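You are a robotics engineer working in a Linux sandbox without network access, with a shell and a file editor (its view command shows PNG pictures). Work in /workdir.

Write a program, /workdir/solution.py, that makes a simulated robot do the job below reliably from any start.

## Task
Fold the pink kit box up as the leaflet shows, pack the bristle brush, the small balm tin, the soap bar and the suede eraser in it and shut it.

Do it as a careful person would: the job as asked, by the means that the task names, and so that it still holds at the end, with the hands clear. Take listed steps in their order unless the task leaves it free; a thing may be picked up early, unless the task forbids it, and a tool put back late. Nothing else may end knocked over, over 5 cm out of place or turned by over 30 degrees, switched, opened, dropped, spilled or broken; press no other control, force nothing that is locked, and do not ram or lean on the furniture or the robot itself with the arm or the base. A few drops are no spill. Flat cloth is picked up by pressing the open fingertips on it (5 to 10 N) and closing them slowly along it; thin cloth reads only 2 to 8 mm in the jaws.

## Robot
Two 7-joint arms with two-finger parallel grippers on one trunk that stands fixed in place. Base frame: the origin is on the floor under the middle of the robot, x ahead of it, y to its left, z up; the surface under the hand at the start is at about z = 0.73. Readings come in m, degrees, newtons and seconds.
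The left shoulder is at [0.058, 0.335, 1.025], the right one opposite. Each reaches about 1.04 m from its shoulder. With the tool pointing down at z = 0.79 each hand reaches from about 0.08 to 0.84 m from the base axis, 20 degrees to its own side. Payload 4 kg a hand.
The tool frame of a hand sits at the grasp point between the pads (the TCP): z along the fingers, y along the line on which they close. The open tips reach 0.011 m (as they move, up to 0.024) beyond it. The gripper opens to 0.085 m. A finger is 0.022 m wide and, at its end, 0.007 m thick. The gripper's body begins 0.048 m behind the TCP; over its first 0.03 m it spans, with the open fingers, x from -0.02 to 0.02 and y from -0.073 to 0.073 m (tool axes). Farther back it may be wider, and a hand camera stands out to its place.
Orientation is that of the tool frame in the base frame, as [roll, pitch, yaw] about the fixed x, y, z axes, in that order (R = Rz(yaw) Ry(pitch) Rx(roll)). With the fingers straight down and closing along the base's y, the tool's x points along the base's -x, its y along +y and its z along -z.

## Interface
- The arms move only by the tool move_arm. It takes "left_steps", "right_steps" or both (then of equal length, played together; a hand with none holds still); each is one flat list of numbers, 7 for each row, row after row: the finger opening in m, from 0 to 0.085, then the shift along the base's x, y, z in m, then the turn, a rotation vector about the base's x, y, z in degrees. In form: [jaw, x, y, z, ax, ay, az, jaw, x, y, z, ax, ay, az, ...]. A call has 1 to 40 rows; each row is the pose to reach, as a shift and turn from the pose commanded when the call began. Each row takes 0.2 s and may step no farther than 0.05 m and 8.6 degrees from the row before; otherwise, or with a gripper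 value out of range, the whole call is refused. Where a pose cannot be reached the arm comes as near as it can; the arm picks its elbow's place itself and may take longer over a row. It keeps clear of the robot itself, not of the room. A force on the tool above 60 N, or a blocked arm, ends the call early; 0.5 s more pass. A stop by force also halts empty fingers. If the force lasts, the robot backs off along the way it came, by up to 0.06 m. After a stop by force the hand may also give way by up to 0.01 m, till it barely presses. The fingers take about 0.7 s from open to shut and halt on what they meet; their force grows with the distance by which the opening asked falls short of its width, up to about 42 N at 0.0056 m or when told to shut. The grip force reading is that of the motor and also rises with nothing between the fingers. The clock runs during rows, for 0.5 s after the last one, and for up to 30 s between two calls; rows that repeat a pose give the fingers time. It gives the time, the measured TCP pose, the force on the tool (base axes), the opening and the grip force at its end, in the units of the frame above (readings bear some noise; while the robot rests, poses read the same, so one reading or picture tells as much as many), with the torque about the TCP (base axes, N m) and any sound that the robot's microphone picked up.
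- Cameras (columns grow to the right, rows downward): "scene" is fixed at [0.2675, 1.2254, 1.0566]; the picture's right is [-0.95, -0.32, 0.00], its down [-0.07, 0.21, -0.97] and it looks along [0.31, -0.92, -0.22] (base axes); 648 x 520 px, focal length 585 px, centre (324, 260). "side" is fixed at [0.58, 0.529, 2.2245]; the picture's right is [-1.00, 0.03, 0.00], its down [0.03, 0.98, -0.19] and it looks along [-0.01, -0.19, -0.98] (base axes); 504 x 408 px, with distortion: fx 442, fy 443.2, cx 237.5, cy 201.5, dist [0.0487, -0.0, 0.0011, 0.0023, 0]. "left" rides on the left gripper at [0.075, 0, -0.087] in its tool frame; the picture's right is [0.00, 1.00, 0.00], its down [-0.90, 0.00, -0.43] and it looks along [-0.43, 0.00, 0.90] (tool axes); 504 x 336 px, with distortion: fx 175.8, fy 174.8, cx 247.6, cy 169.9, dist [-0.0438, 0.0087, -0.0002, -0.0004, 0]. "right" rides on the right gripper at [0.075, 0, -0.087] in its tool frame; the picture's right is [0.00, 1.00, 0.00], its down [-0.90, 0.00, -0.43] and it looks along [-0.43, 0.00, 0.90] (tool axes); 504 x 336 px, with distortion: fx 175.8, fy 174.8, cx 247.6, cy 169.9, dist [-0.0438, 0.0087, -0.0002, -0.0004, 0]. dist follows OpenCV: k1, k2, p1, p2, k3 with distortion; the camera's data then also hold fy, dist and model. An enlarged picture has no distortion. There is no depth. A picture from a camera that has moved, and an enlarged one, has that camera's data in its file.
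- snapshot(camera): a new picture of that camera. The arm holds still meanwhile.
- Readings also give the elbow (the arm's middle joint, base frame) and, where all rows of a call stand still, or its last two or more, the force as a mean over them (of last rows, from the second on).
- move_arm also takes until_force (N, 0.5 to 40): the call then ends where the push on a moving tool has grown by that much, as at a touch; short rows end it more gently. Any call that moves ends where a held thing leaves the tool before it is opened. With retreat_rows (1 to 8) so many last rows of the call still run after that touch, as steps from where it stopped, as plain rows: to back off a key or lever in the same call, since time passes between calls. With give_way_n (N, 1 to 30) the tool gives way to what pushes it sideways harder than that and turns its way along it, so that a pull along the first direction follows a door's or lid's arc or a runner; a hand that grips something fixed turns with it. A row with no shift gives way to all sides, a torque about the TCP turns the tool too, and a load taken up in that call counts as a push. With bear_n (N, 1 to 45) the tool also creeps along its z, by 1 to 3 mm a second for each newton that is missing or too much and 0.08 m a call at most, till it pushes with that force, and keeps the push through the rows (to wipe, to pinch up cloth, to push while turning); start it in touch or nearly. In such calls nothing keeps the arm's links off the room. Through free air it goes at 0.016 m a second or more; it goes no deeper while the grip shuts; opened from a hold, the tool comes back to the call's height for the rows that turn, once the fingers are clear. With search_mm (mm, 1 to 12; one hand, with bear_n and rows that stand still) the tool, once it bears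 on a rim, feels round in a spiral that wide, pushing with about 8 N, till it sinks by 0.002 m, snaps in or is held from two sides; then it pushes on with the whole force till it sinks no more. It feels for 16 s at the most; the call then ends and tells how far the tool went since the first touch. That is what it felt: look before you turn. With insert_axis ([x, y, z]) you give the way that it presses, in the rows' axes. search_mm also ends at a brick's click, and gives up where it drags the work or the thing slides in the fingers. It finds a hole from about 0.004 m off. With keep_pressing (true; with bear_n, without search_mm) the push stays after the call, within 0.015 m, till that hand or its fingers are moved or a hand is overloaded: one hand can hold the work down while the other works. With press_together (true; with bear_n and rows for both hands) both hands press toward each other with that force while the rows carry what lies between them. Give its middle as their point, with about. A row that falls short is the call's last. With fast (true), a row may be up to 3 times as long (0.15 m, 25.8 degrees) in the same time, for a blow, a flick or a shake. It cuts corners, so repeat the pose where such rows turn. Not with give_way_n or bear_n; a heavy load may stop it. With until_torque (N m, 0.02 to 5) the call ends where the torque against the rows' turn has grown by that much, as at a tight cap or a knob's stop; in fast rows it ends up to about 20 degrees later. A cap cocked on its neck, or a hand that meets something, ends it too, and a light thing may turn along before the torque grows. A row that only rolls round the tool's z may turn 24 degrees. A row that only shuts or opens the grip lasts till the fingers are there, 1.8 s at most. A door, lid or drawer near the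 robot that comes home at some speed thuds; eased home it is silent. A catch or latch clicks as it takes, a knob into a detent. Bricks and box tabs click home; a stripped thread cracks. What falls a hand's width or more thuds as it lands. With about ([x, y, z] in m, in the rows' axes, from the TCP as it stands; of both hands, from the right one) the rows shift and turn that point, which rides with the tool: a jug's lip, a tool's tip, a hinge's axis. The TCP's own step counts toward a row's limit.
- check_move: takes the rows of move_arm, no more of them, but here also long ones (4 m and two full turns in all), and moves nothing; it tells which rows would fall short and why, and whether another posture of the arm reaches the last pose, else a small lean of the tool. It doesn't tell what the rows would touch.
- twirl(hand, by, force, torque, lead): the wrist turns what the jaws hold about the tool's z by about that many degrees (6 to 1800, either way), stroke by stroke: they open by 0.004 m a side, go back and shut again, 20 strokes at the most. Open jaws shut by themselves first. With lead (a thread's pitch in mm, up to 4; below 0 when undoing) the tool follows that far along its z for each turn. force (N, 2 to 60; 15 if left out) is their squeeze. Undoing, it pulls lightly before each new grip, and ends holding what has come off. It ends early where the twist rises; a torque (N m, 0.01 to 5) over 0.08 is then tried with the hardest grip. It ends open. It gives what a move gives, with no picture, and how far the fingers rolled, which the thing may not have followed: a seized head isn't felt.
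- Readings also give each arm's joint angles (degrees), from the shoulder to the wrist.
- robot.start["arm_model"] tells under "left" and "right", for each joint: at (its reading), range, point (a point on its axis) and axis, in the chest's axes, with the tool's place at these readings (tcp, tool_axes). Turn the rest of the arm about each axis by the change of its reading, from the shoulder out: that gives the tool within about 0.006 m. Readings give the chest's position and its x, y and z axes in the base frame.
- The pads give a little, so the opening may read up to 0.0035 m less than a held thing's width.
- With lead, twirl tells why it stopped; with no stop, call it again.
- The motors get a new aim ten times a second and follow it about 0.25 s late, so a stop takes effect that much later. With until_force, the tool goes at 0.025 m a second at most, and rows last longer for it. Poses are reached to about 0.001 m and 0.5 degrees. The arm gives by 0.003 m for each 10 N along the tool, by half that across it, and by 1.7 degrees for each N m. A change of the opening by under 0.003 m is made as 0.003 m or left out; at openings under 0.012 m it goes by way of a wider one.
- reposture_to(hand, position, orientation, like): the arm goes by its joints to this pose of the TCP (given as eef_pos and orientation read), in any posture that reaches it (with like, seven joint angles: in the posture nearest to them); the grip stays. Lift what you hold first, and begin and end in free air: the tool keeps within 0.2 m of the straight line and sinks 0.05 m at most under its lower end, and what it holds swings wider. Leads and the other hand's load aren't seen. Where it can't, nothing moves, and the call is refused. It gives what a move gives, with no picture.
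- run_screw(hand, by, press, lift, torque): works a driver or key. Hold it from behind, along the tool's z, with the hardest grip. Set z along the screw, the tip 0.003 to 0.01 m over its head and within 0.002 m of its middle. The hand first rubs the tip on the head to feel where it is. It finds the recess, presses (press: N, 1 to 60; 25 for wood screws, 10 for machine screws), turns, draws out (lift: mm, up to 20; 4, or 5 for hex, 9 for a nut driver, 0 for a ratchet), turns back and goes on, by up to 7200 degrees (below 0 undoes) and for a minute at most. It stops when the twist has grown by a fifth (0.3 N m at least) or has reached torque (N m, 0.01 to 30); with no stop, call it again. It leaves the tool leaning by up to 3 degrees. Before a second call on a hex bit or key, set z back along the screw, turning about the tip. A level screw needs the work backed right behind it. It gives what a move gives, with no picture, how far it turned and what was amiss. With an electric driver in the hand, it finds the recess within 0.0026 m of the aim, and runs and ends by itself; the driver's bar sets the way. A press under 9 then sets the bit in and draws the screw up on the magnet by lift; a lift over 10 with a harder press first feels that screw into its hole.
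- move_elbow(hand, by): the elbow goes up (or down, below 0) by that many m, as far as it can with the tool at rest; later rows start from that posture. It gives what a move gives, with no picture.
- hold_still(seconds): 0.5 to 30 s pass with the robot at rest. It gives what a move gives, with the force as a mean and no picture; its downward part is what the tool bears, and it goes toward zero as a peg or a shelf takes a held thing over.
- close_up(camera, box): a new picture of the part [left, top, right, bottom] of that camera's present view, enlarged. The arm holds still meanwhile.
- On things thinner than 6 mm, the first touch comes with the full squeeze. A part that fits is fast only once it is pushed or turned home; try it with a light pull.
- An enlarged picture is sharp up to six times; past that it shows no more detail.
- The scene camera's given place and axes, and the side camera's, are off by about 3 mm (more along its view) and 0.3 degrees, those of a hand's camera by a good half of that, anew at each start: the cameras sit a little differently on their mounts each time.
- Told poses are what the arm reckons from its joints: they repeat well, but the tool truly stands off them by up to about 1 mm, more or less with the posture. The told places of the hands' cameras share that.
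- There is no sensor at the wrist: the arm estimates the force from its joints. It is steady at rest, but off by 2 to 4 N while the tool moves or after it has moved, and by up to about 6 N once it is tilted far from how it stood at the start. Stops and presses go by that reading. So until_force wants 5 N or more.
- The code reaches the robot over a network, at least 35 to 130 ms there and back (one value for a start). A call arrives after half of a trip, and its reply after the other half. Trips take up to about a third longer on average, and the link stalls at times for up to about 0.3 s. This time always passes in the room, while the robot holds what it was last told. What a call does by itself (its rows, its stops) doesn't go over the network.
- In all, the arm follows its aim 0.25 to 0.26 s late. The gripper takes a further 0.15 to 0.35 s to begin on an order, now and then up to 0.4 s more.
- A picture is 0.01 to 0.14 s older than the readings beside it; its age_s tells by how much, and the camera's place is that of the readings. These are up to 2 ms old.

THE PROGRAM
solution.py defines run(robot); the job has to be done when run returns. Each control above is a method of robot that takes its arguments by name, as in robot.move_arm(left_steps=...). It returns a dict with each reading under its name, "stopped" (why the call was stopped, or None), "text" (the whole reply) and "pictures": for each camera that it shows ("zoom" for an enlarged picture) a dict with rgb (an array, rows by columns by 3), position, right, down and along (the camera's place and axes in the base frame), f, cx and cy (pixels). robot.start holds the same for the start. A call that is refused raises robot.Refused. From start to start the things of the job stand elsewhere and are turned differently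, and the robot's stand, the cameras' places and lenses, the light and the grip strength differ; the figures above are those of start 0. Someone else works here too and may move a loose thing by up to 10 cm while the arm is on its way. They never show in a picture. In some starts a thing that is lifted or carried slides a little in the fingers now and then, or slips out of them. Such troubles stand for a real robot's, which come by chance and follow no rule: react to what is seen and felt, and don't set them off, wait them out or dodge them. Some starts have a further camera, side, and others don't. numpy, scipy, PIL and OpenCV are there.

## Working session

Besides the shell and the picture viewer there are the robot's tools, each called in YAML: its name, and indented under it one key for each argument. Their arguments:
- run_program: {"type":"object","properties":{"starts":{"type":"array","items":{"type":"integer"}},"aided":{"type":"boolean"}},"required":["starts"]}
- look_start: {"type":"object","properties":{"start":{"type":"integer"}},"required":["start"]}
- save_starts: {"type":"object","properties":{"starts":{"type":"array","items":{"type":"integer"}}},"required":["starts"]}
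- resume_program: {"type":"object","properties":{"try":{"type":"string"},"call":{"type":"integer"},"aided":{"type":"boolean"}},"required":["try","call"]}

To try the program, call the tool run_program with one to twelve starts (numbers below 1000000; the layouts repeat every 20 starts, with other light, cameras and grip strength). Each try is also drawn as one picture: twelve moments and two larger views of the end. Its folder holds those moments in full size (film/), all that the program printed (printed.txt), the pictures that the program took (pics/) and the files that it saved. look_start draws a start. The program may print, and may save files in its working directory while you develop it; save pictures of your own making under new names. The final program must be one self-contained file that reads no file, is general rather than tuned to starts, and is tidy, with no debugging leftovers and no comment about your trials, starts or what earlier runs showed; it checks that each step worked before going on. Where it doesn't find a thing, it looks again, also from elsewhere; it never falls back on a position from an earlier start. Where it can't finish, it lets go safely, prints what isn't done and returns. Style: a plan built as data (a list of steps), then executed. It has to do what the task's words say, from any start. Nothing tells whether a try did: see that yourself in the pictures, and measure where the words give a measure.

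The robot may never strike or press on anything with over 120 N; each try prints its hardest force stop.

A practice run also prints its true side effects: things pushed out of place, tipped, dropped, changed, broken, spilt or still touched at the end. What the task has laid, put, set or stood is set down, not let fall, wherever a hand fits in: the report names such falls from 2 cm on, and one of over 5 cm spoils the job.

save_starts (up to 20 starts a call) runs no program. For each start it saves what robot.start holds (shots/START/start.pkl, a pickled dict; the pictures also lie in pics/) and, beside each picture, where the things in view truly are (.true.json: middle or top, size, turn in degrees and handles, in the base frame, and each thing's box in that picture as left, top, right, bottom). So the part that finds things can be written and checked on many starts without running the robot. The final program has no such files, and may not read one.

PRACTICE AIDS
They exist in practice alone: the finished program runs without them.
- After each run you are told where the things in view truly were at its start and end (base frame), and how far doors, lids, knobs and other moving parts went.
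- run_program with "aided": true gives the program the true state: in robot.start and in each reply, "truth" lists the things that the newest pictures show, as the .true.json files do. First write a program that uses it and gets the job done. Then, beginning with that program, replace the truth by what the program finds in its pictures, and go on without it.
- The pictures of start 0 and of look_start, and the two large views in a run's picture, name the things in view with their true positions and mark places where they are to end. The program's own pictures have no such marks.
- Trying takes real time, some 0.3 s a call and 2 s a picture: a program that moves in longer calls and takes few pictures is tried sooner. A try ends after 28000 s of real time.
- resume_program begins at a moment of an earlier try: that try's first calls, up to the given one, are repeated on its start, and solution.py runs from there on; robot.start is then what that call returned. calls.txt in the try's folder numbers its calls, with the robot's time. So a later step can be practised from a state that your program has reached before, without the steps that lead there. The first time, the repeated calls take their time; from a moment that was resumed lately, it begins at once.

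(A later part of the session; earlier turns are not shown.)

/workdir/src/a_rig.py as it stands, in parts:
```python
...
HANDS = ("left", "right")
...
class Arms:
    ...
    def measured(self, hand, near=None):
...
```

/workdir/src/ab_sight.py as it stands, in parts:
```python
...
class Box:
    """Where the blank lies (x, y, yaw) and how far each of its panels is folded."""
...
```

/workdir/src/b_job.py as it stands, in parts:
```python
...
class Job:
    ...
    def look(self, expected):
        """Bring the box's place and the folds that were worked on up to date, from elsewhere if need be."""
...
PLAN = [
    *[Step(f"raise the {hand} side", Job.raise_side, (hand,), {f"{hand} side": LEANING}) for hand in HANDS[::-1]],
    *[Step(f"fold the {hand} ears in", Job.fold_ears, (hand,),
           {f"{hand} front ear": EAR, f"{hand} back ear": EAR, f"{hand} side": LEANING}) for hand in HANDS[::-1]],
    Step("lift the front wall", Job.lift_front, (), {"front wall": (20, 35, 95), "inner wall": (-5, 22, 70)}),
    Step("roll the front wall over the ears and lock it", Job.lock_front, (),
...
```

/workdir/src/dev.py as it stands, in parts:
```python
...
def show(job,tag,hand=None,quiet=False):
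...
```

```bash
cd /workdir && cat src/ab_sight.py
```

```text
# ---------------------------------------------------------------- the things

TABLE, BOARD, CARD = 0.73, 0.009, 0.003
HALF_X, HALF_Y, WALL, LID, FLAP = 0.0765, 0.0915, 0.0495, 0.144, 0.0405

# size: length, width and height; patch: the coloured part of the top; spot, heading: how it goes into the box
Good = namedtuple("Good", "size patch spot heading")
GOODS = {
    "bristle brush": Good((0.082, 0.028, 0.021), (0.082, 0.029), (0.031, 0.033), -90),
    "small balm tin": Good((0.05, 0.05, 0.018), (0.041, 0.04), (-0.024, 0.038), 0),
    "soap bar": Good((0.062, 0.04, 0.018), (0.063, 0.041), (-0.021, -0.04), -90),
    "suede eraser": Good((0.054, 0.028, 0.017), (0.055, 0.029), (0.032, -0.047), -90),
}


def is_round(name):
    return GOODS[name].size[0] == GOODS[name].size[1]


def mirrored(half):
    return half + [(x, -y) for x, y in half[::-1]]


def cut_blank():
    """{panel: (parent, outline)}, drawn in mm with x toward the lid. Each outline closes along its crease."""
    panels = {
        "base": (None, mirrored([(-76.5, 91.5), (76.5, 91.5)])),
        "front wall": ("base", mirrored([(-76.5, 93), (-125, 93)])),
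        "wall top": ("front wall", mirrored([(-125, 90), (-132, 90)])),
        "inner wall": ("wall top", mirrored([(-132, 89), (-179.5, 86), (-179.5, 67), (-182.5, 65), (-182.5, 35),
                                             (-179.5, 33)])),
        "back wall": ("base", mirrored([(76.5, 92), (126, 92)])),
        "lid": ("back wall", mirrored([(126, 87), (270, 87)])),
        "flap": ("lid", mirrored([(270, 82), (310, 70.5)])),
    }
    for hand, s in SIGN.items():
        for name, parent, outline in (
            ("side", "base", [(-73.5, 91.5), (-73.5, 140.5), (73.5, 140.5), (73.5, 91.5)]),
            ("front ear", hand + " side", [(-73.5, 94.5), (-132.5, 94.5), (-132.5, 129), (-113, 139), (-73.5, 139)]),
            ("back ear", hand + " side", [(73.5, 94), (130.5, 94), (130.5, 129), (110, 139), (73.5, 139)]),
            ("wing", "lid", [(130, 87), (140, 104), (157, 118), (178, 128), (246.5, 128), (263, 87)]),
        ):
            panels[f"{hand} {name}"] = (parent, [(x, s * y) for x, y in outline])
    return {name: (parent, np.c_[np.array(outline) / 1000, np.full(len(outline), CARD / 2)])
            for name, (parent, outline) in panels.items()}


PANELS = cut_blank()
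FOLDS = [name for name in PANELS if name != "base"]
CREASES = {("front wall", 2), ("wall top", 2), ("back wall", 2), ("lid", 1), ("lid", 2), ("lid", 3),
           *((hand + " side", edge) for hand in HANDS for edge in (1, 3))}
CORNERS = np.array(mirrored([(-0.069, 0.09), (0.072, 0.09)]))
WALLS = np.linspace(CORNERS, np.roll(CORNERS, 1, axis=0), 40).reshape(-1, 2)
SLOT = np.array([(-72.5, 32, 3), (-68, 32, 3), (-68, 68, 3), (-72.5, 68, 3)]) / 1000


class Box:
    """Where the blank lies (x, y, yaw) and how far each of its panels is folded."""

    def __init__(self, place, angle=None):
        self.place = vec(*place)
        self.angle = dict.fromkeys(FOLDS, 0.0) if angle is None else dict(angle)
        self.axes = turn((0, 0, 1), self.place[2])

    def point(self, x, y, z):
        return vec(*self.place[:2], TABLE) + self.axes @ vec(x, y, z)

    def local(self, x, y):
        return (vec(x, y) - self.place[:2]) @ self.axes[:2, :2]

    def pose(self, point, heading, lean=(0, 0), jaw=0.0, spot=(0, 0, 0)):
        """A hand's pose, given in the box's axes."""
        return pose(self.point(*point), heading + self.place[2], self.axes[:2, :2] @ lean, jaw, spot)

    def contains(self, place):
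        return np.all(abs(self.local(*place)) < (HALF_X, HALF_Y))

    def walls(self):
        """Points (x, y) all round the inside of the tray's walls."""
        return WALLS @ self.axes[:2, :2].T + self.place[:2]

    def shapes(self):
        """{panel: (outline, normal)} and the outlines of the slots, in the base frame."""
        frames = {"base": (self.axes, self.point(0, 0, 0))}
        for name in FOLDS:
            parent, outline = PANELS[name]
            axes, origin = frames[parent]
            crease = outline[-1] - outline[0]
            crease *= np.sign(np.cross(crease, outline[1] - outline[0])[2]) / np.linalg.norm(crease)
            folded = axes @ turn(crease, self.angle[name])
            frames[name] = folded, origin + (axes - folded) @ outline[0]
        panels = {name: (PANELS[name][1] @ axes.T + origin, axes[:, 2]) for name, (axes, origin) in frames.items()}
        return panels, [SLOT * (1, s, 1) @ self.axes.T + self.point(0, 0, 0) for s in (1, -1)]


# ---------------------------------------------------------------- sight

# Colours are the pinkness and the warmth of log RGB, as against the table; shade hardly changes them.
COLOUR_AXES = np.float32([(1, -1.7, 0.7), (0.5, 0.5, -1)])
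COLOUR_SPREAD = np.float32([0.05, 0.09])
COLOURS = {"table": (0, 0), "board": (-0.02, 0.33), "card": (0.37, 0.18), "bristle brush": (0.15, 0.29),
           "small balm tin": (-0.26, 0.08), "soap bar": (-0.27, 0.66), "suede eraser": (0.09, -0.31)}
CUT_EDGE = 100
# fault: how much a patch differs in size from the top of the good that lies flat
Seen = namedtuple("Seen", "fault place yaw length")
FLAT, UNSEEN = 0.35, Seen(1.5, None, 0, 0)
# What the gripper hides from its own camera, as (down, right) over the focal length
SHUT_FINGERS = mirrored([(0.06, 0.11), (0.28, 0.18), (0.29, 0.47), (1.2, 1.8)])
OPEN_FINGERS = mirrored([(0.58, 0.25), (0.08, 0.27), (0.08, 0.52), (0.38, 0.78), (0.66, 1.6), (1.8, 1.8)])


def surest(sightings):
    return min(sightings, key=lambda seen: seen.fault)


class View:
    """A picture of a hand's camera, freed of distortion. `table` is the table's colour, if it is known."""

    def __init__(self, hand, picture, table=None, fingers=SHUT_FINGERS):
        self.hand = hand
        self.origin = vec(*picture["position"])
        self.axes = np.c_[picture["right"], picture["down"], picture["along"]]
        self.focal = vec(picture["f"], picture.get("fy", picture["f"]))
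        self.centre = vec(picture["cx"], picture["cy"])
        lens = np.array([[self.focal[0], 0, self.centre[0]], [0, self.focal[1], self.centre[1]], [0, 0, 1]])
        rgb = cv2.undistort(picture["rgb"].astype(np.float32), lens, vec(*picture.get("dist", [0] * 5)))
        self.size = rgb.shape[1::-1]
        light = cv2.GaussianBlur(rgb.sum(2), (0, 0), 2)
        self.light = light / np.percentile(light, 80)
        self.lit = np.clip(self.light * 6 - 0.7, 0, 1)
        self.free = cv2.fillPoly(np.ones_like(light), [np.int32(np.fliplr(fingers) * self.focal + self.centre)], 0)
        self.trust = self.lit * self.free
        colour = np.log(cv2.GaussianBlur(rgb, (0, 0), 0.6) + 4) @ COLOUR_AXES.T
        self.table = np.median(colour[self.trust > 0.9], axis=0) if table is None else table
        self.colour = colour - self.table
        self.pink = np.clip((self.colour[..., 0] - 0.04) / 0.32, 0, 1)

    def pixels(self, points, mount):
        """Where points fall in the picture; `mount` corrects the camera's place (mm) and axes (degrees)."""
        seen = ((points - self.origin) @ self.axes - mount[:3] / 1000) @ turn(mount[3:], 1)
        return seen[..., :2] / np.maximum(seen[..., 2:], 0.01) * self.focal + self.centre

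    def draw(self, shapes, mount):
        """The pink that the blank would show: its faces count fully, its cut edges little."""
        panels, slots = shapes
        canvas = np.zeros((self.size[1] * 3, self.size[0] * 3), np.uint8)
        fine = lambda points: np.int32((self.pixels(np.array(points), mount) * 3 + 1) * 16)
        nearness = lambda middle: 3 * middle[2] - np.linalg.norm(middle - self.origin)
        for name in sorted(panels, key=lambda name: nearness(panels[name][0].mean(0))):
            outline, normal = panels[name]
            up = normal * CARD / 2 * np.sign((self.origin - outline[0]) @ normal)
            face, back = fine([outline + up, outline - up])
            for edge in range(len(face)):
                cut = edge > 0 and name != "base" and (name, edge) not in CREASES
                band = np.array([face[edge - 1], face[edge], back[edge], back[edge - 1]])
                cv2.fillConvexPoly(canvas, band, CUT_EDGE if cut else 255, shift=4)
            cv2.fillPoly(canvas, [face], 255, shift=4)
            if name == "base":
                cv2.fillPoly(canvas, fine(slots), CUT_EDGE, shift=4)
        drawn = cv2.resize(canvas, self.size, interpolation=cv2.INTER_AREA).astype(np.float32) / 255
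        return cv2.GaussianBlur(drawn, (0, 0), 1.2) ** 2

    def misfit(self, shapes, mount, blur):
        gap, stride = (self.draw(shapes, mount) - self.pink) * self.trust, max(1, int(blur))
        return cv2.GaussianBlur(gap, (0, 0), blur)[::stride, ::stride].ravel() * stride

    def likeness(self, name):
        """For each pixel, how likely it shows this thing. Very dark pixels count only if they are green."""
        seen = np.maximum(self.colour, (-0.3, -1))
        odds = {kind: np.exp(-np.sum(((seen - colour) / COLOUR_SPREAD) ** 2, axis=2) / 2)
                for kind, colour in COLOURS.items()}
        return odds[name] / (sum(odds.values()) + np.exp(-12)) * np.maximum(self.lit, seen[..., 0] < -0.2)

    def from_above(self, image, middle, radius, mount):
        """An image of this view, laid on the level of `middle` with a pixel for each mm, and each pixel's (x, y)."""
        span = np.arange(-radius, radius, 0.001)
        grid = np.dstack([*np.meshgrid(span, span), np.zeros((len(span),) * 2)]) + middle
        return cv2.remap(np.float32(image), np.float32(self.pixels(grid, mount)), None, cv2.INTER_LINEAR), grid[..., :2]

    def patches(self, image, *area):
        """Outlines (x, y) of the patches where an image of this view is high."""
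        image, places = self.from_above(image * self.free, *area)
        mask = np.uint8(image > 0.5)
        for operation, size in ((cv2.MORPH_CLOSE, 5), (cv2.MORPH_OPEN, 7)):
            mask = cv2.morphologyEx(mask, operation, cv2.getStructuringElement(cv2.MORPH_ELLIPSE, (size, size)))
        outlines = cv2.findContours(mask, cv2.RETR_EXTERNAL, cv2.CHAIN_APPROX_NONE)[0]
        return [np.float32(places[outline[:, 0, 1], outline[:, 0, 0]]) for outline in outlines]

    def disc(self, diameter, *area):
        """The middle of the best round edge of that diameter, light or dark, and the share of it that shows."""
        image, places = self.from_above(np.dstack([np.log(self.light + 0.05), self.free]), *area)
        slope = np.gradient(image[..., 0], axis=1) + 1j * np.gradient(image[..., 0], axis=0)
        edges = slope ** 2 / (abs(slope) ** 2 + 1e-4) * (image[..., 1] > 0.99)
        spokes = np.add.outer(1j * np.arange(-40, 41), np.arange(-40, 41))
        ring = np.exp(-((abs(spokes) - diameter * 500) / 1.5) ** 2)
        share = fftconvolve(edges, ring / ring.sum() * np.exp(-2j * np.angle(spokes)), "same").real
        return places.reshape(-1, 2)[share.argmax()], share.max()


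def descend(misfit, start, spread, step, blurs):
    """Gauss-Newton on pictures, from blurred to sharp. Each value is drawn to its start, by its spread."""
    values = start.copy()
    for blur in blurs:
        steps = step * max(1, blur / 2)
        for _ in range(6):
            now = misfit(values, blur)
            slope = np.array([(misfit(values + d, blur) - misfit(values - d, blur)) / (2 * d.sum())
                              for d in np.diag(steps)])
            weighed = slope / (1 + (now / max(1, int(blur)) / 0.4) ** 2)
            change = np.linalg.solve(weighed @ slope.T + np.diag(spread ** -2.0),
                                     weighed @ now + (values - start) / spread ** 2)
            values -= change
            if np.all(abs(change) < 0.15 * steps):
                break
    return values


class Sight:
    """Finds the box, by matching its folded outline, and the goods, by colour, in the hands' pictures."""

    SPREAD, STEP = (0.05, 0.05, 10), (0.001, 0.001, 0.3)

    def __init__(self):
        self.mounts = dict.fromkeys(HANDS, np.zeros(6))

    def misfit(self, views, box, blur, mounts=None):
        shapes = box.shapes()
        return np.concatenate([view.misfit(shapes, (mounts or self.mounts)[view.hand], blur) for view in views])

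    def cost(self, views, box):
        return np.sum(self.misfit(views, box, 1.5) ** 2)

    def matches(self, views, box):
        """Whether the pink in and around the box's outline is mostly what the box explains."""
        shared = either = 0
        for view in views:
            drawn = view.draw(box.shapes(), self.mounts[view.hand])
            near = view.trust * cv2.dilate(drawn, np.ones((21, 21)))
            shared += np.sum(near * np.minimum(drawn, view.pink))
            either += np.sum(near * np.maximum(drawn, view.pink))
        self.share = shared / (either + 1), shared  #dev
        return shared > max(0.65 * either, 2000)

    def fit(self, views, box, blurs, folds=()):
        """The box nearby, with these folds free, that matches the pictures best."""
        build = lambda values: Box(values[:3], {**box.angle, **dict(zip(folds, values[3:]))})
        return build(descend(lambda values, blur: self.misfit(views, build(values), blur),
                             np.r_[box.place, [box.angle[name] for name in folds]],
                             np.r_[self.SPREAD, [8] * len(folds)], np.r_[self.STEP, [1.5] * len(folds)], blurs))

    def search(self, views, box):
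        """The box at the largest pink patch, wherever that lies."""
        found = [box]
        middle = np.mean([outline.mean(0) for outline, _ in Box((0, 0, 0), box.angle).shapes()[0].values()], axis=0)
        for view in views:
            patches = view.patches(view.pink * view.lit, box.point(0.05, 0, CARD), 0.4, self.mounts[view.hand])
            for patch in sorted(patches, key=cv2.contourArea)[-1:]:
                for yaw in (0, 90, 180, -90):
                    place = (*(patch.mean(0) - (turn((0, 0, 1), yaw) @ middle)[:2]), yaw)
                    found.append(self.fit(views, Box(place, box.angle), (16, 8, 3)))
        return min(found, key=lambda box: self.cost(views, box))

    def calibrate(self, views, box):
        """From views with each hand turned two ways, learn how the cameras sit. Returns the box."""
        mounts = lambda values: dict(zip(HANDS, values[3:].reshape(2, 6)))
        values = descend(lambda values, blur: self.misfit(views, Box(values[:3], box.angle), blur, mounts(values)),
                         np.r_[box.place, np.zeros(12)], np.r_[self.SPREAD, np.tile(np.repeat((1.5, 0.2), 3), 2)],
                         np.r_[self.STEP, np.tile(np.repeat((1, 0.2), 3), 2)], (3, 1.5, 0.7))
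        self.mounts = mounts(values)
        return Box(values[:3], box.angle)

    def track(self, views, box, expected):
        """The box after a step that should have brought some folds to the expected angles."""
        found = []
        for angle in ({**box.angle, **expected}, box.angle):
            guess = self.fit(views, Box(box.place, angle), (8, 3))
            for name in [*expected] * min(2, len(expected)):
                trials = [Box(guess.place, {**guess.angle, name: a}) for a in (angle[name], *range(0, 121, 6))]
                guess = min(trials, key=lambda trial: self.cost(views, trial)
                            + 0.3 * abs(trial.angle[name] - angle[name]))
            found.append(self.fit(views, guess, (3, 1.5, 0.7), [*expected]))
            if all(abs(found[0].angle[name] - expected[name]) < 10 for name in expected):
                break
        return min(found, key=lambda box: self.cost(views, box))

    def outlines(self, view, name, middle, radius):
        """The patches of a good's colour, if it stands on the level of `middle` and within `radius` of it."""
        return view.patches(view.likeness(name), middle + (0, 0, GOODS[name].size[2]), radius, self.mounts[view.hand])

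    def rims(self, view, names, middle):
        """Points (x, y) round those of these goods that lie near `middle`. Specks of their colours don't count."""
        points = [patch + (patch - patch.mean(0)) * (GOODS[name].size[0] / GOODS[name].patch[0] - 1)
                  for name in names for patch in self.outlines(view, name, middle, 0.16)
                  if cv2.contourArea(patch) > 0.00025]
        return np.concatenate([np.empty((0, 2)), *points])

    def find(self, view, name, middle, radius):
        """The patch that is most like the good. The tin may also lie on its lid and show a disc of bare metal."""
        good, found = GOODS[name], [UNSEEN]
        for patch in self.outlines(view, name, middle, radius):
            centre, sides, yaw = cv2.minAreaRect(patch * 1000)
            fault = np.sum(abs(np.log((vec(max(sides), min(sides)) + 1) / 1000 / good.patch)))
            found.append(Seen(fault, vec(*centre) / 1000, yaw + 90 * (sides[1] > sides[0]), max(sides) / 1000))
        if is_round(name) and surest(found).fault > FLAT:
            place, share = view.disc(0.92 * good.size[0], middle + (0, 0, good.size[2]), radius, self.mounts[view.hand])
            if share > 0.72:
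                found.append(Seen(1.2 - share, place, 0, good.size[0]))
        return surest(found)
```

```bash
cd /workdir && cat src/a_rig.py; cat src/dev.py; cat mont.py; cat mk.py
```

```text
"""Fold the pink kit box, pack the four goods in it and shut it.

The hands' cameras find the box by matching a model of its folded outline, and the goods by their colour and size.
PLAN lists the steps, each with what has to be seen afterwards; a step is done again till that is so.
"""
import re
from collections import namedtuple

import cv2
import numpy as np
from scipy.signal import fftconvolve
from scipy.spatial.distance import cdist
from scipy.spatial.transform import Rotation as Rot

HANDS = ("left", "right")
SIGN = {"left": 1, "right": -1}
OTHER = {"left": "right", "right": "left"}
DOWN = np.diag([1.0, -1.0, -1.0])
SHOULDER, ARM, WRIST = (0.058, 0.335, 1.025), (0.27, 0.722), 0.31
# The joint angles for a look at the box: with the elbows this far out, the arms keep clear of each other.
POSTURE = {"left": (-5, 27, -9, 89, -13, 65, -87), "right": (29, 38, -7, 69, -9, 65, -121)}


class Failed(Exception):
    """A step could not be carried out."""


def vec(*values):
    return np.array(values, float)


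def sin(degrees):
    return np.sin(np.radians(degrees))


def cos(degrees):
    return np.cos(np.radians(degrees))


def turn(axis, degrees):
    return Rot.from_rotvec(np.asarray(axis, float) * degrees, degrees=True).as_matrix()


def tool_axes(heading, lean):
    """Tool pointing down, its camera toward `heading`, its body leaning by (toward x, toward y) degrees."""
    return turn((-lean[1], lean[0], 0), 1) @ turn((0, 0, 1), heading) @ DOWN


def tip_reach(jaw):
    """How far the fingertips reach beyond the TCP at this opening."""
    return np.sqrt(0.0575 ** 2 - (jaw / 2 - 0.0055) ** 2) - 0.033


def pose(point, heading, lean=(0, 0), jaw=0.0, spot=(0, 0, 0)):
    """The pose [x, y, z, heading, lean x, lean y, jaw] that brings a spot of the fingertips to a point."""
    tcp = point - tool_axes(heading, lean) @ (np.asarray(spot, float) + (0, 0, tip_reach(jaw)))
    return np.r_[tcp, heading, lean, jaw]


def within_reach(hand, q):
    """The pose, leaned about the fingertips so that the wrist is neither too near the shoulder nor too far off."""
    shoulder = vec(*SHOULDER) * (1, SIGN[hand], 1)
    tip = q[:3] + tool_axes(q[3], q[4:6])[:, 2] * tip_reach(q[6])
    for _ in range(3):
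        way = shoulder - q[:3] + WRIST * tool_axes(q[3], q[4:6])[:, 2]
        lack = np.linalg.norm(way) - np.clip(np.linalg.norm(way), *ARM)
        if lack:
            q = pose(tip, q[3], q[4:6] + np.degrees(lack / WRIST) * way[:2] / np.linalg.norm(way[:2]), q[6])
    return q


class Arms:
    """Moves the hands through absolute poses and keeps track of what was last commanded."""

    def __init__(self, robot):
        self.robot, self.state = robot, robot.start
        self.aim, self.clicks = {}, 0
        for hand in HANDS:
            wound = self.joints(hand)[6] * np.sign(self.state["arm_model"][hand]["axis"][6][2])
            self.aim[hand] = self.measured(hand, wound)

    def call(self, name, **arguments):
        reply = getattr(self.robot, name)(**arguments)
        if "left_eef_pos" in reply:
            self.state = reply
        self.clicks += sum(line.count("click") for line in reply["text"].splitlines() if "heard:" in line)
        return reply

    def measured(self, hand, near=None):
        near = self.aim[hand][3] if near is None else near
        axes = Rot.from_euler("xyz", self.state[hand + "_orientation"], degrees=True).as_matrix()
        up = -axes[:, 2]
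        lean = up[:2] / max(np.hypot(*up[:2]), 1e-9) * np.degrees(np.arctan2(np.hypot(*up[:2]), up[2]))
        ahead = turn((lean[1], -lean[0], 0), 1) @ axes[:, 0]
        heading = near + (np.degrees(np.arctan2(ahead[1], ahead[0])) - near + 180) % 360 - 180
        return np.r_[self.state[hand + "_eef_pos"], heading, lean, np.clip(self.width(hand), 0, 0.085)]

    def joints(self, hand):
        return self.state[hand + "_joint angles"]

    def take_bearings(self):
        """Over the box: bring back an elbow that has strayed, and go on from where a hand is if it has given way."""
        for hand in HANDS:
            if abs(self.joints(hand)[2] - POSTURE[hand][2]) > 16:
                self.reposture(hand, self.aim[hand])
            elif np.linalg.norm((self.measured(hand) - self.aim[hand])[:3]) > 0.002:
                log('   RESYNC', hand, (self.measured(hand) - self.aim[hand])[:3] * 1000)  #dev
                self.aim[hand] = np.r_[self.measured(hand)[:6], self.aim[hand][6]]

    def flipped(self, hand):
        """Whether shoulder or wrist is bent the other way than in the usual posture; the arm then can't turn as far."""
        return any(self.joints(hand)[k] * POSTURE[hand][k] < 0 for k in (1, 5))

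    def reposture(self, hand, q):
        """Go to a pose by the joints, into the usual posture."""
        q = within_reach(hand, q)
        orientation = Rot.from_matrix(tool_axes(q[3], q[4:6])).as_euler("xyz", degrees=True)
        self.call("reposture_to", hand=hand, position=q[:3].tolist(), orientation=orientation.tolist(),
                  like=list(POSTURE[hand]))
        log('   REPOSTURE', hand, self.joints(hand), (self.measured(hand, q[3]) - q)[:6] * (1000, 1000, 1000, 1, 1, 1))  #dev
        self.aim[hand] = np.r_[self.measured(hand, q[3])[:6], self.aim[hand][6]]

    def width(self, hand):
        return self.state[hand + "_gripper_width"]

    def holds(self, hand):
        """Whether something keeps the fingers from closing as far as they were told."""
        return self.width(hand) > self.aim[hand][6] + 0.0015 and self.state[hand + "_grip_force"] > 6

    def force(self, hand):
        return np.array(self.state[hand + "_contact_force"])

    def rows(self, paths, step):
        """Poses, row by row, that lead through {hand: [pose, ...]} in steps of at most `step` m."""
        rows, last = [], self.aim
        for k in range(max(map(len, paths.values()), default=0)):
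            goal = {hand: within_reach(hand, path[min(k, len(path) - 1)]) for hand, path in paths.items()}
            gaps = [goal[hand] - last[hand] for hand in paths]
            count = max(max(np.linalg.norm(d[:3]) / step, (abs(d[3]) + np.hypot(*d[4:6])) / 8.2) for d in gaps)
            shares = np.linspace(0, 1, max(1, int(np.ceil(count - 1e-6))) + 1)[1:]
            rows += [{hand: last[hand] + share * gap for hand, gap in zip(paths, gaps)} for share in shares]
            last = goal
        return rows

    def move(self, paths, step=0.04, carrying=False, **options):
        """Run {hand: [pose, ...]}. Returns why it ended early, or None.

        Card that slips off the fingers also stops the robot; unless a thing is carried, the move then goes on.
        """
        rows, slips = self.rows(paths, step), 0
        while rows:
            part, rows = rows[:40], rows[40:]
            steps = {hand + "_steps": self.steps(hand, [row[hand] for row in part]) for hand in part[0]}
            reply = self.call("move_arm", **steps, **options)
            stopped = reply["stopped"] or ("out of reach" if "out of reach" in reply["text"] else None)
            before = dict(self.aim)
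            self.aim.update(part[-1])
            if not stopped:
                continue
            for hand in HANDS if reply["stopped"] else part[0]:
                halfway = (before[hand][3] + self.aim[hand][3]) / 2
                self.aim[hand] = np.r_[self.measured(hand, halfway)[:6], self.aim[hand][6]]
            slips += 1
            if carrying or slips > 8 or "left the tool" not in stopped:
                return stopped
            row = re.search(r"row (\d+)", stopped)
            left = part[min(int(row.group(1)), len(part)) - 1 if row else -1:] + rows
            rows = self.rows({hand: [row.get(hand, before[hand]) for row in left] for hand in HANDS}, step)
        return None

    def steps(self, hand, poses):
        start = self.aim[hand]
        back = tool_axes(start[3], start[4:6]).T
        numbers = []
        for q in poses:
            spin = Rot.from_matrix(tool_axes(q[3], q[4:6]) @ back).as_rotvec(degrees=True)
            numbers += [float(np.clip(q[6], 0, 0.085)), *(q[:3] - start[:3]).tolist(), *spin.tolist()]
        return numbers

# ---------------------------------------------------------------- development helpers
import time, pickle, base64, builtins
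np.set_printoptions(precision=1, suppress=True, linewidth=200)
SHORT={'left side':'sL','right side':'sR','left front ear':'feL','right front ear':'feR','left back ear':'beL','right back ear':'beR','front wall':'fw','wall top':'top','inner wall':'in','back wall':'bw','lid':'lid','left wing':'wL','right wing':'wR','flap':'flap'}
TRUTH={}
LOG=open('log.txt','w')
def log(*a): builtins.print(*a,file=LOG,flush=True)
def print(*a): builtins.print(*a); log('   PRINT',*a)
_call=Arms.call
TRACE=[]; NCALL=[0]; PICS={}; JM={h:(999,0,0) for h in HANDS}
def note(r):
    if r.get('truth'): TRUTH['fresh']=set()
    for t in r.get('truth') or []:
        n=t['name'].replace('pink kit box ','').replace('lid wing','wing').replace('lid flap','flap'); n=SHORT.get(n,n); TRUTH[n]=t; TRUTH['fresh'].add(n)
def call(self,name,**a):
    r=_call(self,name,**a); old=TRUTH.get('fresh',set()); note(r); NCALL[0]+=1
    if name!='snapshot': TRACE.append((NCALL[0],name,a,dict(self.aim),{k:v for k,v in r.items() if k not in ('pictures','truth')}))
    for h in HANDS:
        j=self.state[h+'_joint angles']; JM[h]=(min(JM[h][0],j[5]),max(JM[h][1],abs(j[6])),max(JM[h][2],abs(j[4])))
    if name=='snapshot':
        PICS[a['camera']]=r['pictures'][a['camera']]
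        if TRUTH: TRUTH['fresh']|=old
    if r.get('stopped') and 'as much as was asked' not in r['stopped']: log('   STOP',NCALL[0],r['stopped'].replace('stopped in ','')[:90])
    for l in r['text'].split('\n'):
        if name=='move_arm' and l.strip() and not re.match(r'time|left_|right_|chest|left joints|right joints|stopped in|stops so|truth',l): log('   NOTE',NCALL[0],l.replace('approached as far as the arm can','')[:160])
    return r
Arms.call=call
def show(job,tag,hand=None,quiet=False):
    a=job.arms; o=f"[{NCALL[0]}] {tag}: "
    if TRUTH and not quiet:
        b=TRUTH['pink kit box']; hide=('feL','feR','sL','sR','fw','in') if TRUTH.get('fw',{}).get('now',0)>85 and TRUTH.get('wR',{}).get('now',0)>20 else [k for k in ('feL','feR','beL','beR') if 83<TRUTH.get(k,{}).get('now',0)<94]
        o+=' '.join(f"{k}{'' if k in TRUTH['fresh'] else '?'}={TRUTH[k]['now']:.0f}" for k in SHORT.values() if k in TRUTH and abs(TRUTH[k]['now'])>1.4 and k not in hide)
        o+=f" box {b['centre'][0]*1000:.0f},{b['centre'][1]*1000:.0f},{b['yaw']+90:.0f}"+(f" tilt {b['tilt']}" if b['tilt'] else '')
    for h in ([hand] if hand in HANDS else HANDS if hand else []):
        o+=f" |{h[0]} z{(a.measured(h)[2]-TABLE-tip_reach(a.width(h)))*1000:.0f} e"+','.join(f"{v:.0f}" for v in (a.measured(h)-a.aim[h])[:3]*1000)+' F'+','.join(f"{v:.0f}" for v in a.force(h))
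    if tag in ('guide',): o+=' J '+' '.join(h[0]+','.join(f"{a.state[h+'_joint angles'][k]:.0f}" for k in (2,4,5,6)) for h in HANDS)
    log(o)
def true_place():
    b=TRUTH['pink kit box']; F=TRUTH['fresh']; P=[(0,0)]; Q=[b['centre'][:2]]
    flat=lambda *ks: all(k in TRUTH and abs(TRUTH[k]['now'])<2.5 for k in ks)
    for k,p,ok in (('sL',(0,.0915),1),('sR',(0,-.0915),1),('fw',(-.0765,0),1),('bw',(.0765,0),1),('lid',(.126,0),flat('bw')),('flap',(.27,0),flat('bw','lid'))):
        if ok and k in F: P.append(p); Q.append(TRUTH[k]['pivot'][:2])
    for k in ('lid','flap'):
        if k in F and 'bw' in F and 'lid' in F and not flat('bw'):
            w,l=TRUTH['bw']['now'],TRUTH['lid']['now']
            P.append((.0765+.0495*cos(w)+(.144*cos(w+l) if k=='flap' else 0),0)); Q.append(TRUTH[k]['pivot'][:2])
    P,Q=np.array(P),np.array(Q); p,q=P-P.mean(0),Q-Q.mean(0)
    S=(p*p).sum(); y0=b['yaw']+90
    yaw=np.degrees(np.arctan2((p[:,0]*q[:,1]-p[:,1]*q[:,0]).sum(),(p*q).sum())) if S>0.004 else y0
    w=S/(np.degrees(.0003)**2); yaw=(yaw*w+y0/.09)/(w+1/.09)
    return np.r_[Q.mean(0)-turn((0,0,1),yaw)[:2,:2]@P.mean(0),yaw]
NREC=[0]; LASTANG={}
def record(job,tag,*more):
    NREC[0]+=1; b=job.box; aided='pink kit box' in TRUTH
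    pickle.dump(dict(pics=dict(PICS),truth=dict(TRUTH),place=true_place() if aided else b.place,est=(b.place,b.angle),mounts=job.sight.mounts,table=job.table,more=[tuple(m) if isinstance(m,Seen) else m for m in more]),open(f'rec_{NREC[0]:02d}_{tag}.pkl','wb')); PICS.clear()
    if tag in ('seek','hover'):
        n,p=more; o='none' if p is UNSEEN else f'{p.place*1000} yaw {p.yaw:.0f} len {p.length*1000:.0f} f{p.fault:.2f}'
        if p is not UNSEEN and n in TRUTH: o+=f" err {(p.place-TRUTH[n]['centre'][:2])*1000} {(p.yaw-TRUTH[n]['yaw']+90)%180-90:.0f}"
        return log(f'[{NCALL[0]}] {tag} {n}',o)
    o=f"[{NCALL[0]}] == {tag} {' '.join(more)} t={job.arms.state['time']:.0f} {b.place*(1000,1000,1)} m{job.sight.share[0]:.2f} "
    o+=' '.join(f"{SHORT[k]}={v:.0f}"+(f"/{TRUTH[SHORT[k]]['now']:.0f}" if SHORT[k] in TRUTH else '') for k,v in b.angle.items() if v!=LASTANG.get(k,0)); LASTANG.update(b.angle)
    if 'leaflet' in TRUTH['fresh'] if aided else 0: o+=f" LEAF {TRUTH['leaflet']['centre'][:2]}"
    if aided: o+=f" err {(b.place-true_place())*(1000,1000,1)}"
    o+=' J '+' '.join(h[0]+','.join(f'{v:.0f}' for v in JM[h]) for h in HANDS); JM.update({h:(999,0,0) for h in HANDS})
    log(o)
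KEPT={}
def keep(job,left):
    KEPT[(round(job.arms.state['time'],1),round(job.arms.state['left_eef_pos'][1],2))]=dict(call=NCALL[0],left=len(left),place=job.box.place,angle=job.box.angle,mounts=job.sight.mounts,table=job.table,aim=dict(job.arms.aim),packed=list(job.packed),berth=job.berth)
    pickle.dump(KEPT,open('kept.pkl','wb')); pickle.dump(({k:v for k,v in job.arms.robot.start.items() if k not in ('pictures','truth')},TRACE),open('trace.pkl','wb'))
    return len(PLAN)-len(left)>=LAST
_init=Arms.__init__
def init(self,robot):
    robot.start.setdefault('arm_model',{'left':{'axis':[[0,0,-1]]*7},'right':{'axis':[[0,0,1]]*7}}); note(robot.start); _init(self,robot)
Arms.__init__=init
def begin(job,left):
    st=job.arms.state
    if st['time']<0.1: return left
    K=pickle.loads(base64.b64decode(STATES))
    k=K[min(K,key=lambda k:abs(k[0]-st['time'])+50*abs(k[1]-st['left_eef_pos'][1]))]
    job.box=Box(k['place'],k['angle']); job.sight.mounts=k['mounts']; job.table=k['table']; job.packed=k.get('packed',[]); job.berth=k.get('berth',min(.44,k['place'][0]-.078)); LASTANG.update(k['angle'])
    exact=min(abs(k_[0]-st['time']) for k_ in K if K[k_] is k)<0.5; left=left[len(left)-k['left']:]
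    job.arms.aim=k['aim'] if exact else {h:np.r_[job.arms.measured(h,k['aim'][h][3])[:6],k['aim'][h][6]] for h in HANDS}
    job.look({} if exact else {n:u for n,(_,u,_) in left[0].folds.items()}); return left
import sys,cv2,numpy as np
def mont(files,out,cols=3,w=None,scale=1):
    ims=[cv2.imread(f) for f in files]
    ims=[cv2.resize(i,None,fx=scale,fy=scale,interpolation=cv2.INTER_CUBIC if scale>1 else cv2.INTER_AREA) for i in ims]
    H=max(i.shape[0] for i in ims);W=max(i.shape[1] for i in ims)
    rows=(len(ims)+cols-1)//cols
    M=np.zeros((rows*H,cols*W,3),np.uint8)
    for k,i in enumerate(ims):
        cv2.putText(i,files[k].split('/')[-1],(3,15),0,0.5,(0,255,255),1)
        M[k//cols*H:k//cols*H+i.shape[0],k%cols*W:k%cols*W+i.shape[1]]=i
    cv2.imwrite(out,M)
if __name__=='__main__':
    mont(sys.argv[4:],sys.argv[1],int(sys.argv[2]),scale=float(sys.argv[3]))
#!/usr/bin/env python3
"""mk.py final | mk.py LAST [run dirs with kept.pkl] [extra.py]"""
import sys,re,pickle,base64,py_compile
src=''.join(open('src/'+f).read() for f in ('a_rig.py','ab_sight.py','b_job.py'))
if sys.argv[1]=='final':
    src=''.join(l for l in src.splitlines(True) if not l.rstrip().endswith('#dev'))
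    src=src.replace('          job.find_blank()','        job.find_blank()')
else:
    K={}
    for d in sys.argv[2:]:
        if not d.endswith('.py'): K.update(pickle.load(open(d+'/kept.pkl','rb')))
    src+=open('src/dev.py').read()+f"LAST={sys.argv[1]}\nSTATES={base64.b64encode(pickle.dumps(K))!r}\n"
    for d in sys.argv[2:]:
        if d.endswith('.py'): src+=open(d).read()
open('solution.py','w').write(src); py_compile.compile('solution.py',doraise=True)
```

```bash
cd /workdir && R=runs/103_start302/pics && python3 mont.py m302.png 3 1 $R/099_left.png $R/120_left.png $R/135_left.png $R/181_left.png $R/182_right.png $R/188_left.png $R/212_left.png $R/245_left.png $R/304_left.png && sed -n 100,182p runs/103_start302/calls.txt | cut -c1-200
```

```text
100 194.6 s move_arm
101 195.3 s move_arm
102 196.1 s move_arm
103 197.3 s move_arm
104 199.6 s move_arm
105 201.8 s move_arm
106 203.3 s move_arm
107 204.5 s move_arm
108 208.9 s move_arm
109 208.9 s snapshot
110 209.0 s snapshot
111 218.3 s move_arm
112 220.3 s move_arm
113 222.6 s move_arm
114 224.8 s move_arm
115 228.4 s move_arm
116 232.1 s move_arm
117 233.3 s move_arm
118 236.3 s move_arm
119 237.8 s move_arm
120 238.6 s move_arm
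121 240.0 s move_arm
122 242.1 s move_arm
123 243.7 s move_arm
124 244.8 s move_arm
125 245.8 s move_arm
126 246.5 s move_arm
127 247.9 s move_arm
128 249.0 s move_arm
129 250.2 s move_arm
130 252.3 s move_arm
131 253.5 s move_arm
132 254.6 s move_arm
133 255.6 s move_arm
134 256.4 s move_arm
135 257.7 s move_arm
136 258.9 s move_arm
137 260.0 s move_arm
138 261.9 s move_arm
139 263.1 s move_arm
140 264.4 s move_arm
141 265.2 s move_arm
142 265.9 s move_arm
143 267.3 s move_arm
144 269.7 s move_arm
145 270.9 s move_arm
146 273.0 s move_arm
147 276.7 s move_arm
148 277.7 s move_arm
149 284.6 s move_arm
150 284.6 s snapshot
151 284.7 s snapshot
152 292.8 s move_arm
153 295.0 s move_arm
154 296.3 s move_arm
155 300.5 s move_arm
156 300.5 s snapshot
157 300.6 s snapshot
158 303.3 s move_arm
159 303.4 s snapshot
160 303.4 s snapshot
161 307.7 s move_arm
162 308.9 s move_arm
163 309.8 s move_arm
164 310.6 s move_arm
165 311.4 s move_arm
166 313.9 s move_arm
167 316.8 s move_arm
168 318.7 s move_arm
169 321.6 s move_arm
170 322.8 s move_arm
171 323.6 s move_arm
172 324.3 s move_arm
173 327.0 s move_arm
174 329.4 s move_arm
175 330.6 s move_arm
176 333.4 s move_arm
177 335.0 s reposture_to
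178 335.1 s snapshot
179 335.1 s snapshot
180 342.1 s move_arm
181 343.2 s move_arm
182 344.2 s move_arm
```

View /workdir/m302.png

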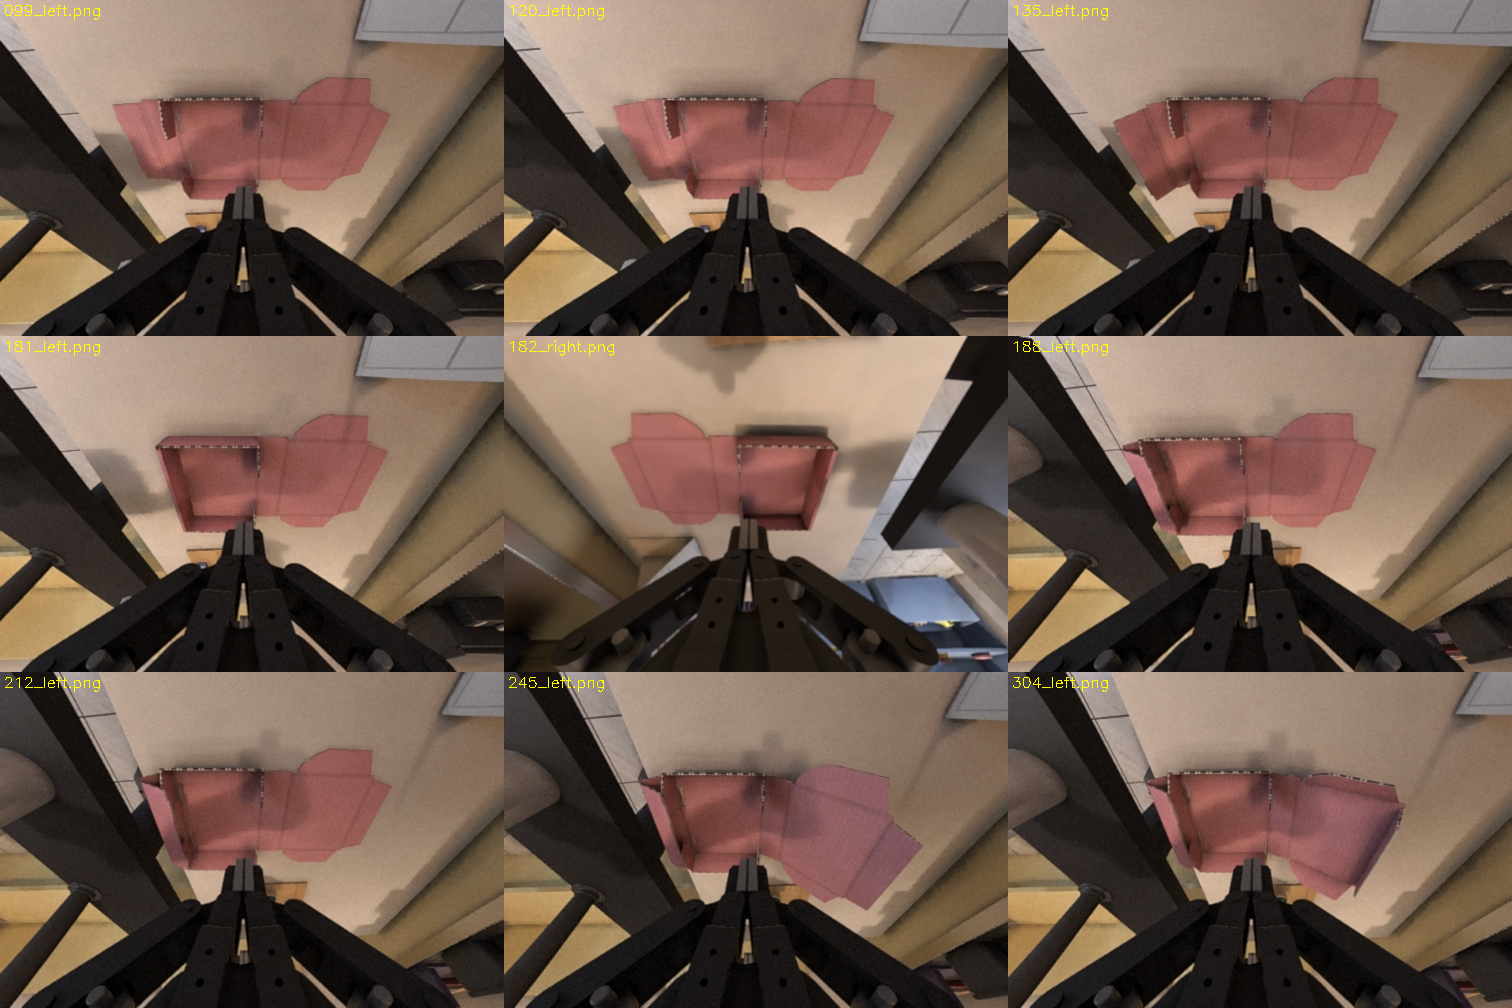

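```bash
cd /workdir && ./mk.py 8 && cat sl.sh lg.sh
```

```text
#!/bin/bash
sed 's/sL=8. sR=8. //; s/fw?*=[0-9]* //; s/top?*=[0-9]* //; s/in?*=9. //; s/be[LR]?*=9. //g' runs/$1/log.txt | grep -v 'NOTE.*heard' | grep -E "${2:-.}" | cut -c1-${3:-165}
#!/bin/bash
# usage: lg.sh run start [grep pattern]
d=$(ls -d runs/*$1_start$2 | tail -1); echo "== $d"; grep -E "${3:-.}" $d/log.txt | cut -c1-${4:-150}
```

run_program:
  starts: [302]
  aided: true

```text
start 302: the program ran to its end; ended at 281 s after 147 calls; force stops 0; side effects: none; picture: runs/104_start302/film.png
truly, at the start (base frame, m): pink kit box middle [0.504, 0.211, 0.731], turned -94.0 degrees; bristle brush middle [0.555, -0.11, 0.749], turned -90.0 degrees; pink kit box inside top [0.505, 0.211, 0.733], turned -94.0 degrees; small balm tin middle [0.48, -0.045, 0.748], turned -90.0 degrees; soap bar middle [0.475, -0.138, 0.748], turned -86.0 degrees; suede eraser middle [0.402, -0.08, 0.747], turned -95.0 degrees; pink kit box front wall middle [0.403, 0.218, 0.731], turned to -0.0 degrees (shut 90.0, open 0.0); pink kit box back wall middle [0.605, 0.204, 0.731], turned to -0.0 degrees (shut 90.0, open 0.0); pink kit box left side middle [0.512, 0.327, 0.731], turned to 0.0 degrees (shut 90.0, open 0.0); pink kit box right side middle [0.495, 0.095, 0.731], turned to 0.0 degrees (shut 90.0, open 0.0); pink kit box wall top middle [0.375, 0.22, 0.731], turned to -0.0 degrees (shut 90.0, open 0.0); goods board middle [0.48, -0.09, 0.734], turned -90.0 degrees; pink kit box left front ear middle [0.41, 0.334, 0.731], turned to -0.0 degrees (shut 90.0, open 0.0); pink kit box inner wall middle [0.348, 0.222, 0.731], turned to 0.0 degrees (shut 90.0, open 0.0); pink kit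 box left back ear middle [0.613, 0.319, 0.731], turned to 0.0 degrees (shut 90.0, open 0.0); pink kit box right front ear middle [0.393, 0.103, 0.731], turned to -0.0 degrees (shut 90.0, open 0.0)
truly, at the end (base frame, m): pink kit box middle [0.426, 0.219, 0.732], turned -95.0 degrees; bristle brush middle [0.555, -0.11, 0.749], turned -90.0 degrees; pink kit box inside top [0.428, 0.219, 0.733], turned -95.0 degrees; small balm tin middle [0.48, -0.045, 0.748], turned -90.0 degrees; soap bar middle [0.475, -0.138, 0.748], turned -86.0 degrees; suede eraser middle [0.402, -0.08, 0.747], turned -95.0 degrees; pink kit box right back ear middle [0.492, 0.149, 0.757], turned to 93.3 degrees (shut 90.0, open 0.0); pink kit box left back ear middle [0.503, 0.278, 0.757], turned to 93.3 degrees (shut 90.0, open 0.0); pink kit box right side middle [0.419, 0.127, 0.757], turned to 88.5 degrees (shut 90.0, open 0.0); pink kit box left side middle [0.433, 0.311, 0.757], turned to 88.6 degrees (shut 90.0, open 0.0); pink kit box wall top middle [0.353, 0.225, 0.781], turned to 79.7 degrees (shut 90.0, open 0.0); pink kit box left front ear middle [0.358, 0.288, 0.757], turned to 89.9 degrees (shut 90.0, open 0.0); pink kit box inner wall middle [0.357, 0.225, 0.758], turned to 99.3 degrees (shut 90.0, open 0.0); pink kit box back wall middle [0.527, 0.211, 0.732], turned to -1.1 degrees (shut 90.0, open 0.0); pink kit box front wall middle [0.349, 0.225, 0.756], turned to 89.5 degrees (shut 90.0, open 0.0); pink kit box right lid wing middle [0.618, 0.098, 0.732], turned to 0.1 degrees (shut 90.0, open 0.0)
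truly, parts that move: pink kit box front wall turns from 90 (shut) to 0 (open) degrees: -0 at the start, -0.1 to 90.7 on the way, 89.5 at the end; pink kit box back wall turns from 90 (shut) to 0 (open) degrees: -0 at the start, -2.9 to 0.1 on the way, -1.1 at the end; pink kit box left side turns from 90 (shut) to 0 (open) degrees: 0 at the start, 0 to 136.3 on the way, 88.6 at the end; pink kit box right side turns from 90 (shut) to 0 (open) degrees: 0 at the start, 0 to 137.7 on the way, 88.5 at the end; pink kit box wall top turns from 90 (shut) to 0 (open) degrees: -0 at the start, -0 to 85.6 on the way, 79.7 at the end; pink kit box left front ear turns from 90 (shut) to 0 (open) degrees: -0 at the start, -3.1 to 171.4 on the way, 89.9 at the end; pink kit box inner wall turns from 90 (shut) to 0 (open) degrees: 0 at the start, 0 to 138.5 on the way, 99.3 at the end; pink kit box left back ear turns from 90 (shut) to 0 (open) degrees: 0 at the start, -3.1 to 172 on the way, 93.3 at the end
```

```bash
cd /workdir && cut -c1-210 runs/104_start302/log.txt | sed -n '/== fold_ears left/,$p'; cat runs/103_start302/calls.txt | sed -n '84,112p' | tr '\n' ' '
```

```text
[80] == fold_ears left t=150 [503.7 213.2  -4. ] m0.98 sL=71/70 feL=89/89 beL=89/89 err [-0.9  0.6  0.1] J l23,93,13 r27,129,17
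[89] edge lag=21.8 shift=-5.9,1.0: sL=70 sR=71 box 508,213,-4 |l z3 e15,-1,23 F11,1,38 |r z0 e-22,3,1 F-24,-1,6
[91] flip: sL=70 sR=71 in=19 box 508,213,-4 |r z28 e-0,-0,-1 F0,-1,1
[92] front: sL=70 sR=71 fw=17 top=11 in=41 box 508,213,-4 |r z48 e-2,-0,-1 F-3,1,0
[93] front: sL=70 sR=71 fw=80 top=10 in=38 box 508,213,-4 |r z82 e-1,0,2 F-1,-1,3
[94] front: sL=70 sR=71 fw=37 in=21 box 508,213,-4 |r z99 e0,-0,-1 F1,1,-0
[98] == lift_front  t=180 [506.8 213.7  -4.3] m0.98 fw=37/37 in=21/21 err [-0.6  0.3 -0.2] J l48,77,13 r31,130,18
[101] ears: sL=92 sR=92 fw=36 in=21 box 507,215,-4 |l z36 e3,-1,7 F1,2,11
[102] off: sL=92 sR=92 fw?=36 in?=21 box 507,215,-4 |l z35 e2,-1,6 F1,3,10
[104] below: sL=92 sR=92 fw=85 top=13 in=92 box 508,214,-3 |l z34 e2,-1,5 F1,3,8 |r z49 e2,1,3 F2,1,5
[105] upright: sL=92 sR=92 fw=90 top=10 in=98 box 508,214,-3 |l z34 e2,-1,5 F1,3,8 |r z47 e-0,1,3 F-1,0,5
[106] roll w=17.2: sL=92 sR=92 fw=91 top=16 in=138 box 508,214,-3 |l z34 e2,-1,5 F1,3,8 |r z31 e5,1,9 F2,-2,14
   STOP 107 row 4 (left hand): the held thing left the tool; the commanded pose is now the measured on
[109] squeeze w=15.6: sL=92 sR=92 fw=91 top=25 in=136 box 506,213,-5 tilt 1 |r z30 e3,2,8 F4,-1,10
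   STOP 112 row 3 (right hand): the held thing left the tool; the commanded pose is now the measured o
   STOP 113 row 2 (right hand): the held thing left the tool; the commanded pose is now the measured o
   NOTE 113 heard: click, click
[114] pressing: sL=89 sR=89 fw=90 top=84 in=97 box 507,213,-5 |l z51 e4,1,12 F1,4,32
[117] before home: sL=89 sR=89 fw=89 top=83 in=96 box 507,213,-5 |l z64 e-0,-0,-1 F1,0,-0
[119] home: sL=89 sR=89 fw=90 top=86 in=95 box 507,213,-5 |l z52 e4,-2,14 F-1,2,33
   RESYNC left [-0.2  0.4 -2. ]
[123] == lock_front  t=237 [506.  213.   -4.8] m0.98 fw=89/89 top=89/84 in=90/95 sL=89/89 sR=90/89 err [-0.6  0.2 -0. ] J l31,74,20 r29,130,54
[129] == draw_near  t=252 [424.8 219.6  -4.6] m0.98  err [-0.6  0.   0.2] J l18,71,18 r60,136,11
[147] == tuck_back_ears  t=281 [425.3 219.6  -4.5] m0.98 beL=94/93 beR=94/93 err [-0.7  0.6 -0. ] J l29,91,20 r43,141,20
84 163.2 s move_arm 85 164.3 s move_arm 86 166.1 s move_arm 87 167.1 s move_arm 88 167.8 s move_arm 89 170.3 s move_arm 90 171.7 s move_arm 91 174.4 s move_arm 92 176.6 s move_arm 93 178.1 s move_arm 94 179.3 s move_arm 95 183.8 s move_arm 96 183.8 s snapshot 97 183.9 s snapshot 98 192.5 s move_arm 99 193.6 s move_arm 100 194.6 s move_arm 101 195.3 s move_arm 102 196.1 s move_arm 103 197.3 s move_arm 104 199.6 s move_arm 105 201.8 s move_arm 106 203.3 s move_arm 107 204.5 s move_arm 108 208.9 s move_arm 109 208.9 s snapshot 110 209.0 s snapshot 111 218.3 s move_arm 112 220.3 s move_arm 
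```

```bash
cd /workdir && cat > x_begin.py <<'EOF'

def begin(job,left):
    K=pickle.loads(base64.b64decode(STATES))
    k=[k for k in K.values() if k['left']==len(PLAN)-DONE][0]
    job.box=Box(k['place'],k['angle']); job.sight.mounts=k['mounts']; job.table=k['table']; job.packed=k.get('packed',[]); job.berth=k['berth']
    job.arms.aim={h:np.r_[job.arms.measured(h,k['aim'][h][3])[:6],k['aim'][h][6]] for h in HANDS}
    job.look({n:u for n,(_,u,_) in PLAN[DONE-1].folds.items()}); show(job,'begin'); return left[DONE:]
EOF
echo "DONE=5" > x_d.py; ./mk.py 7 runs/104_start302 x_begin.py x_d.py
```

```text
(no output)
```

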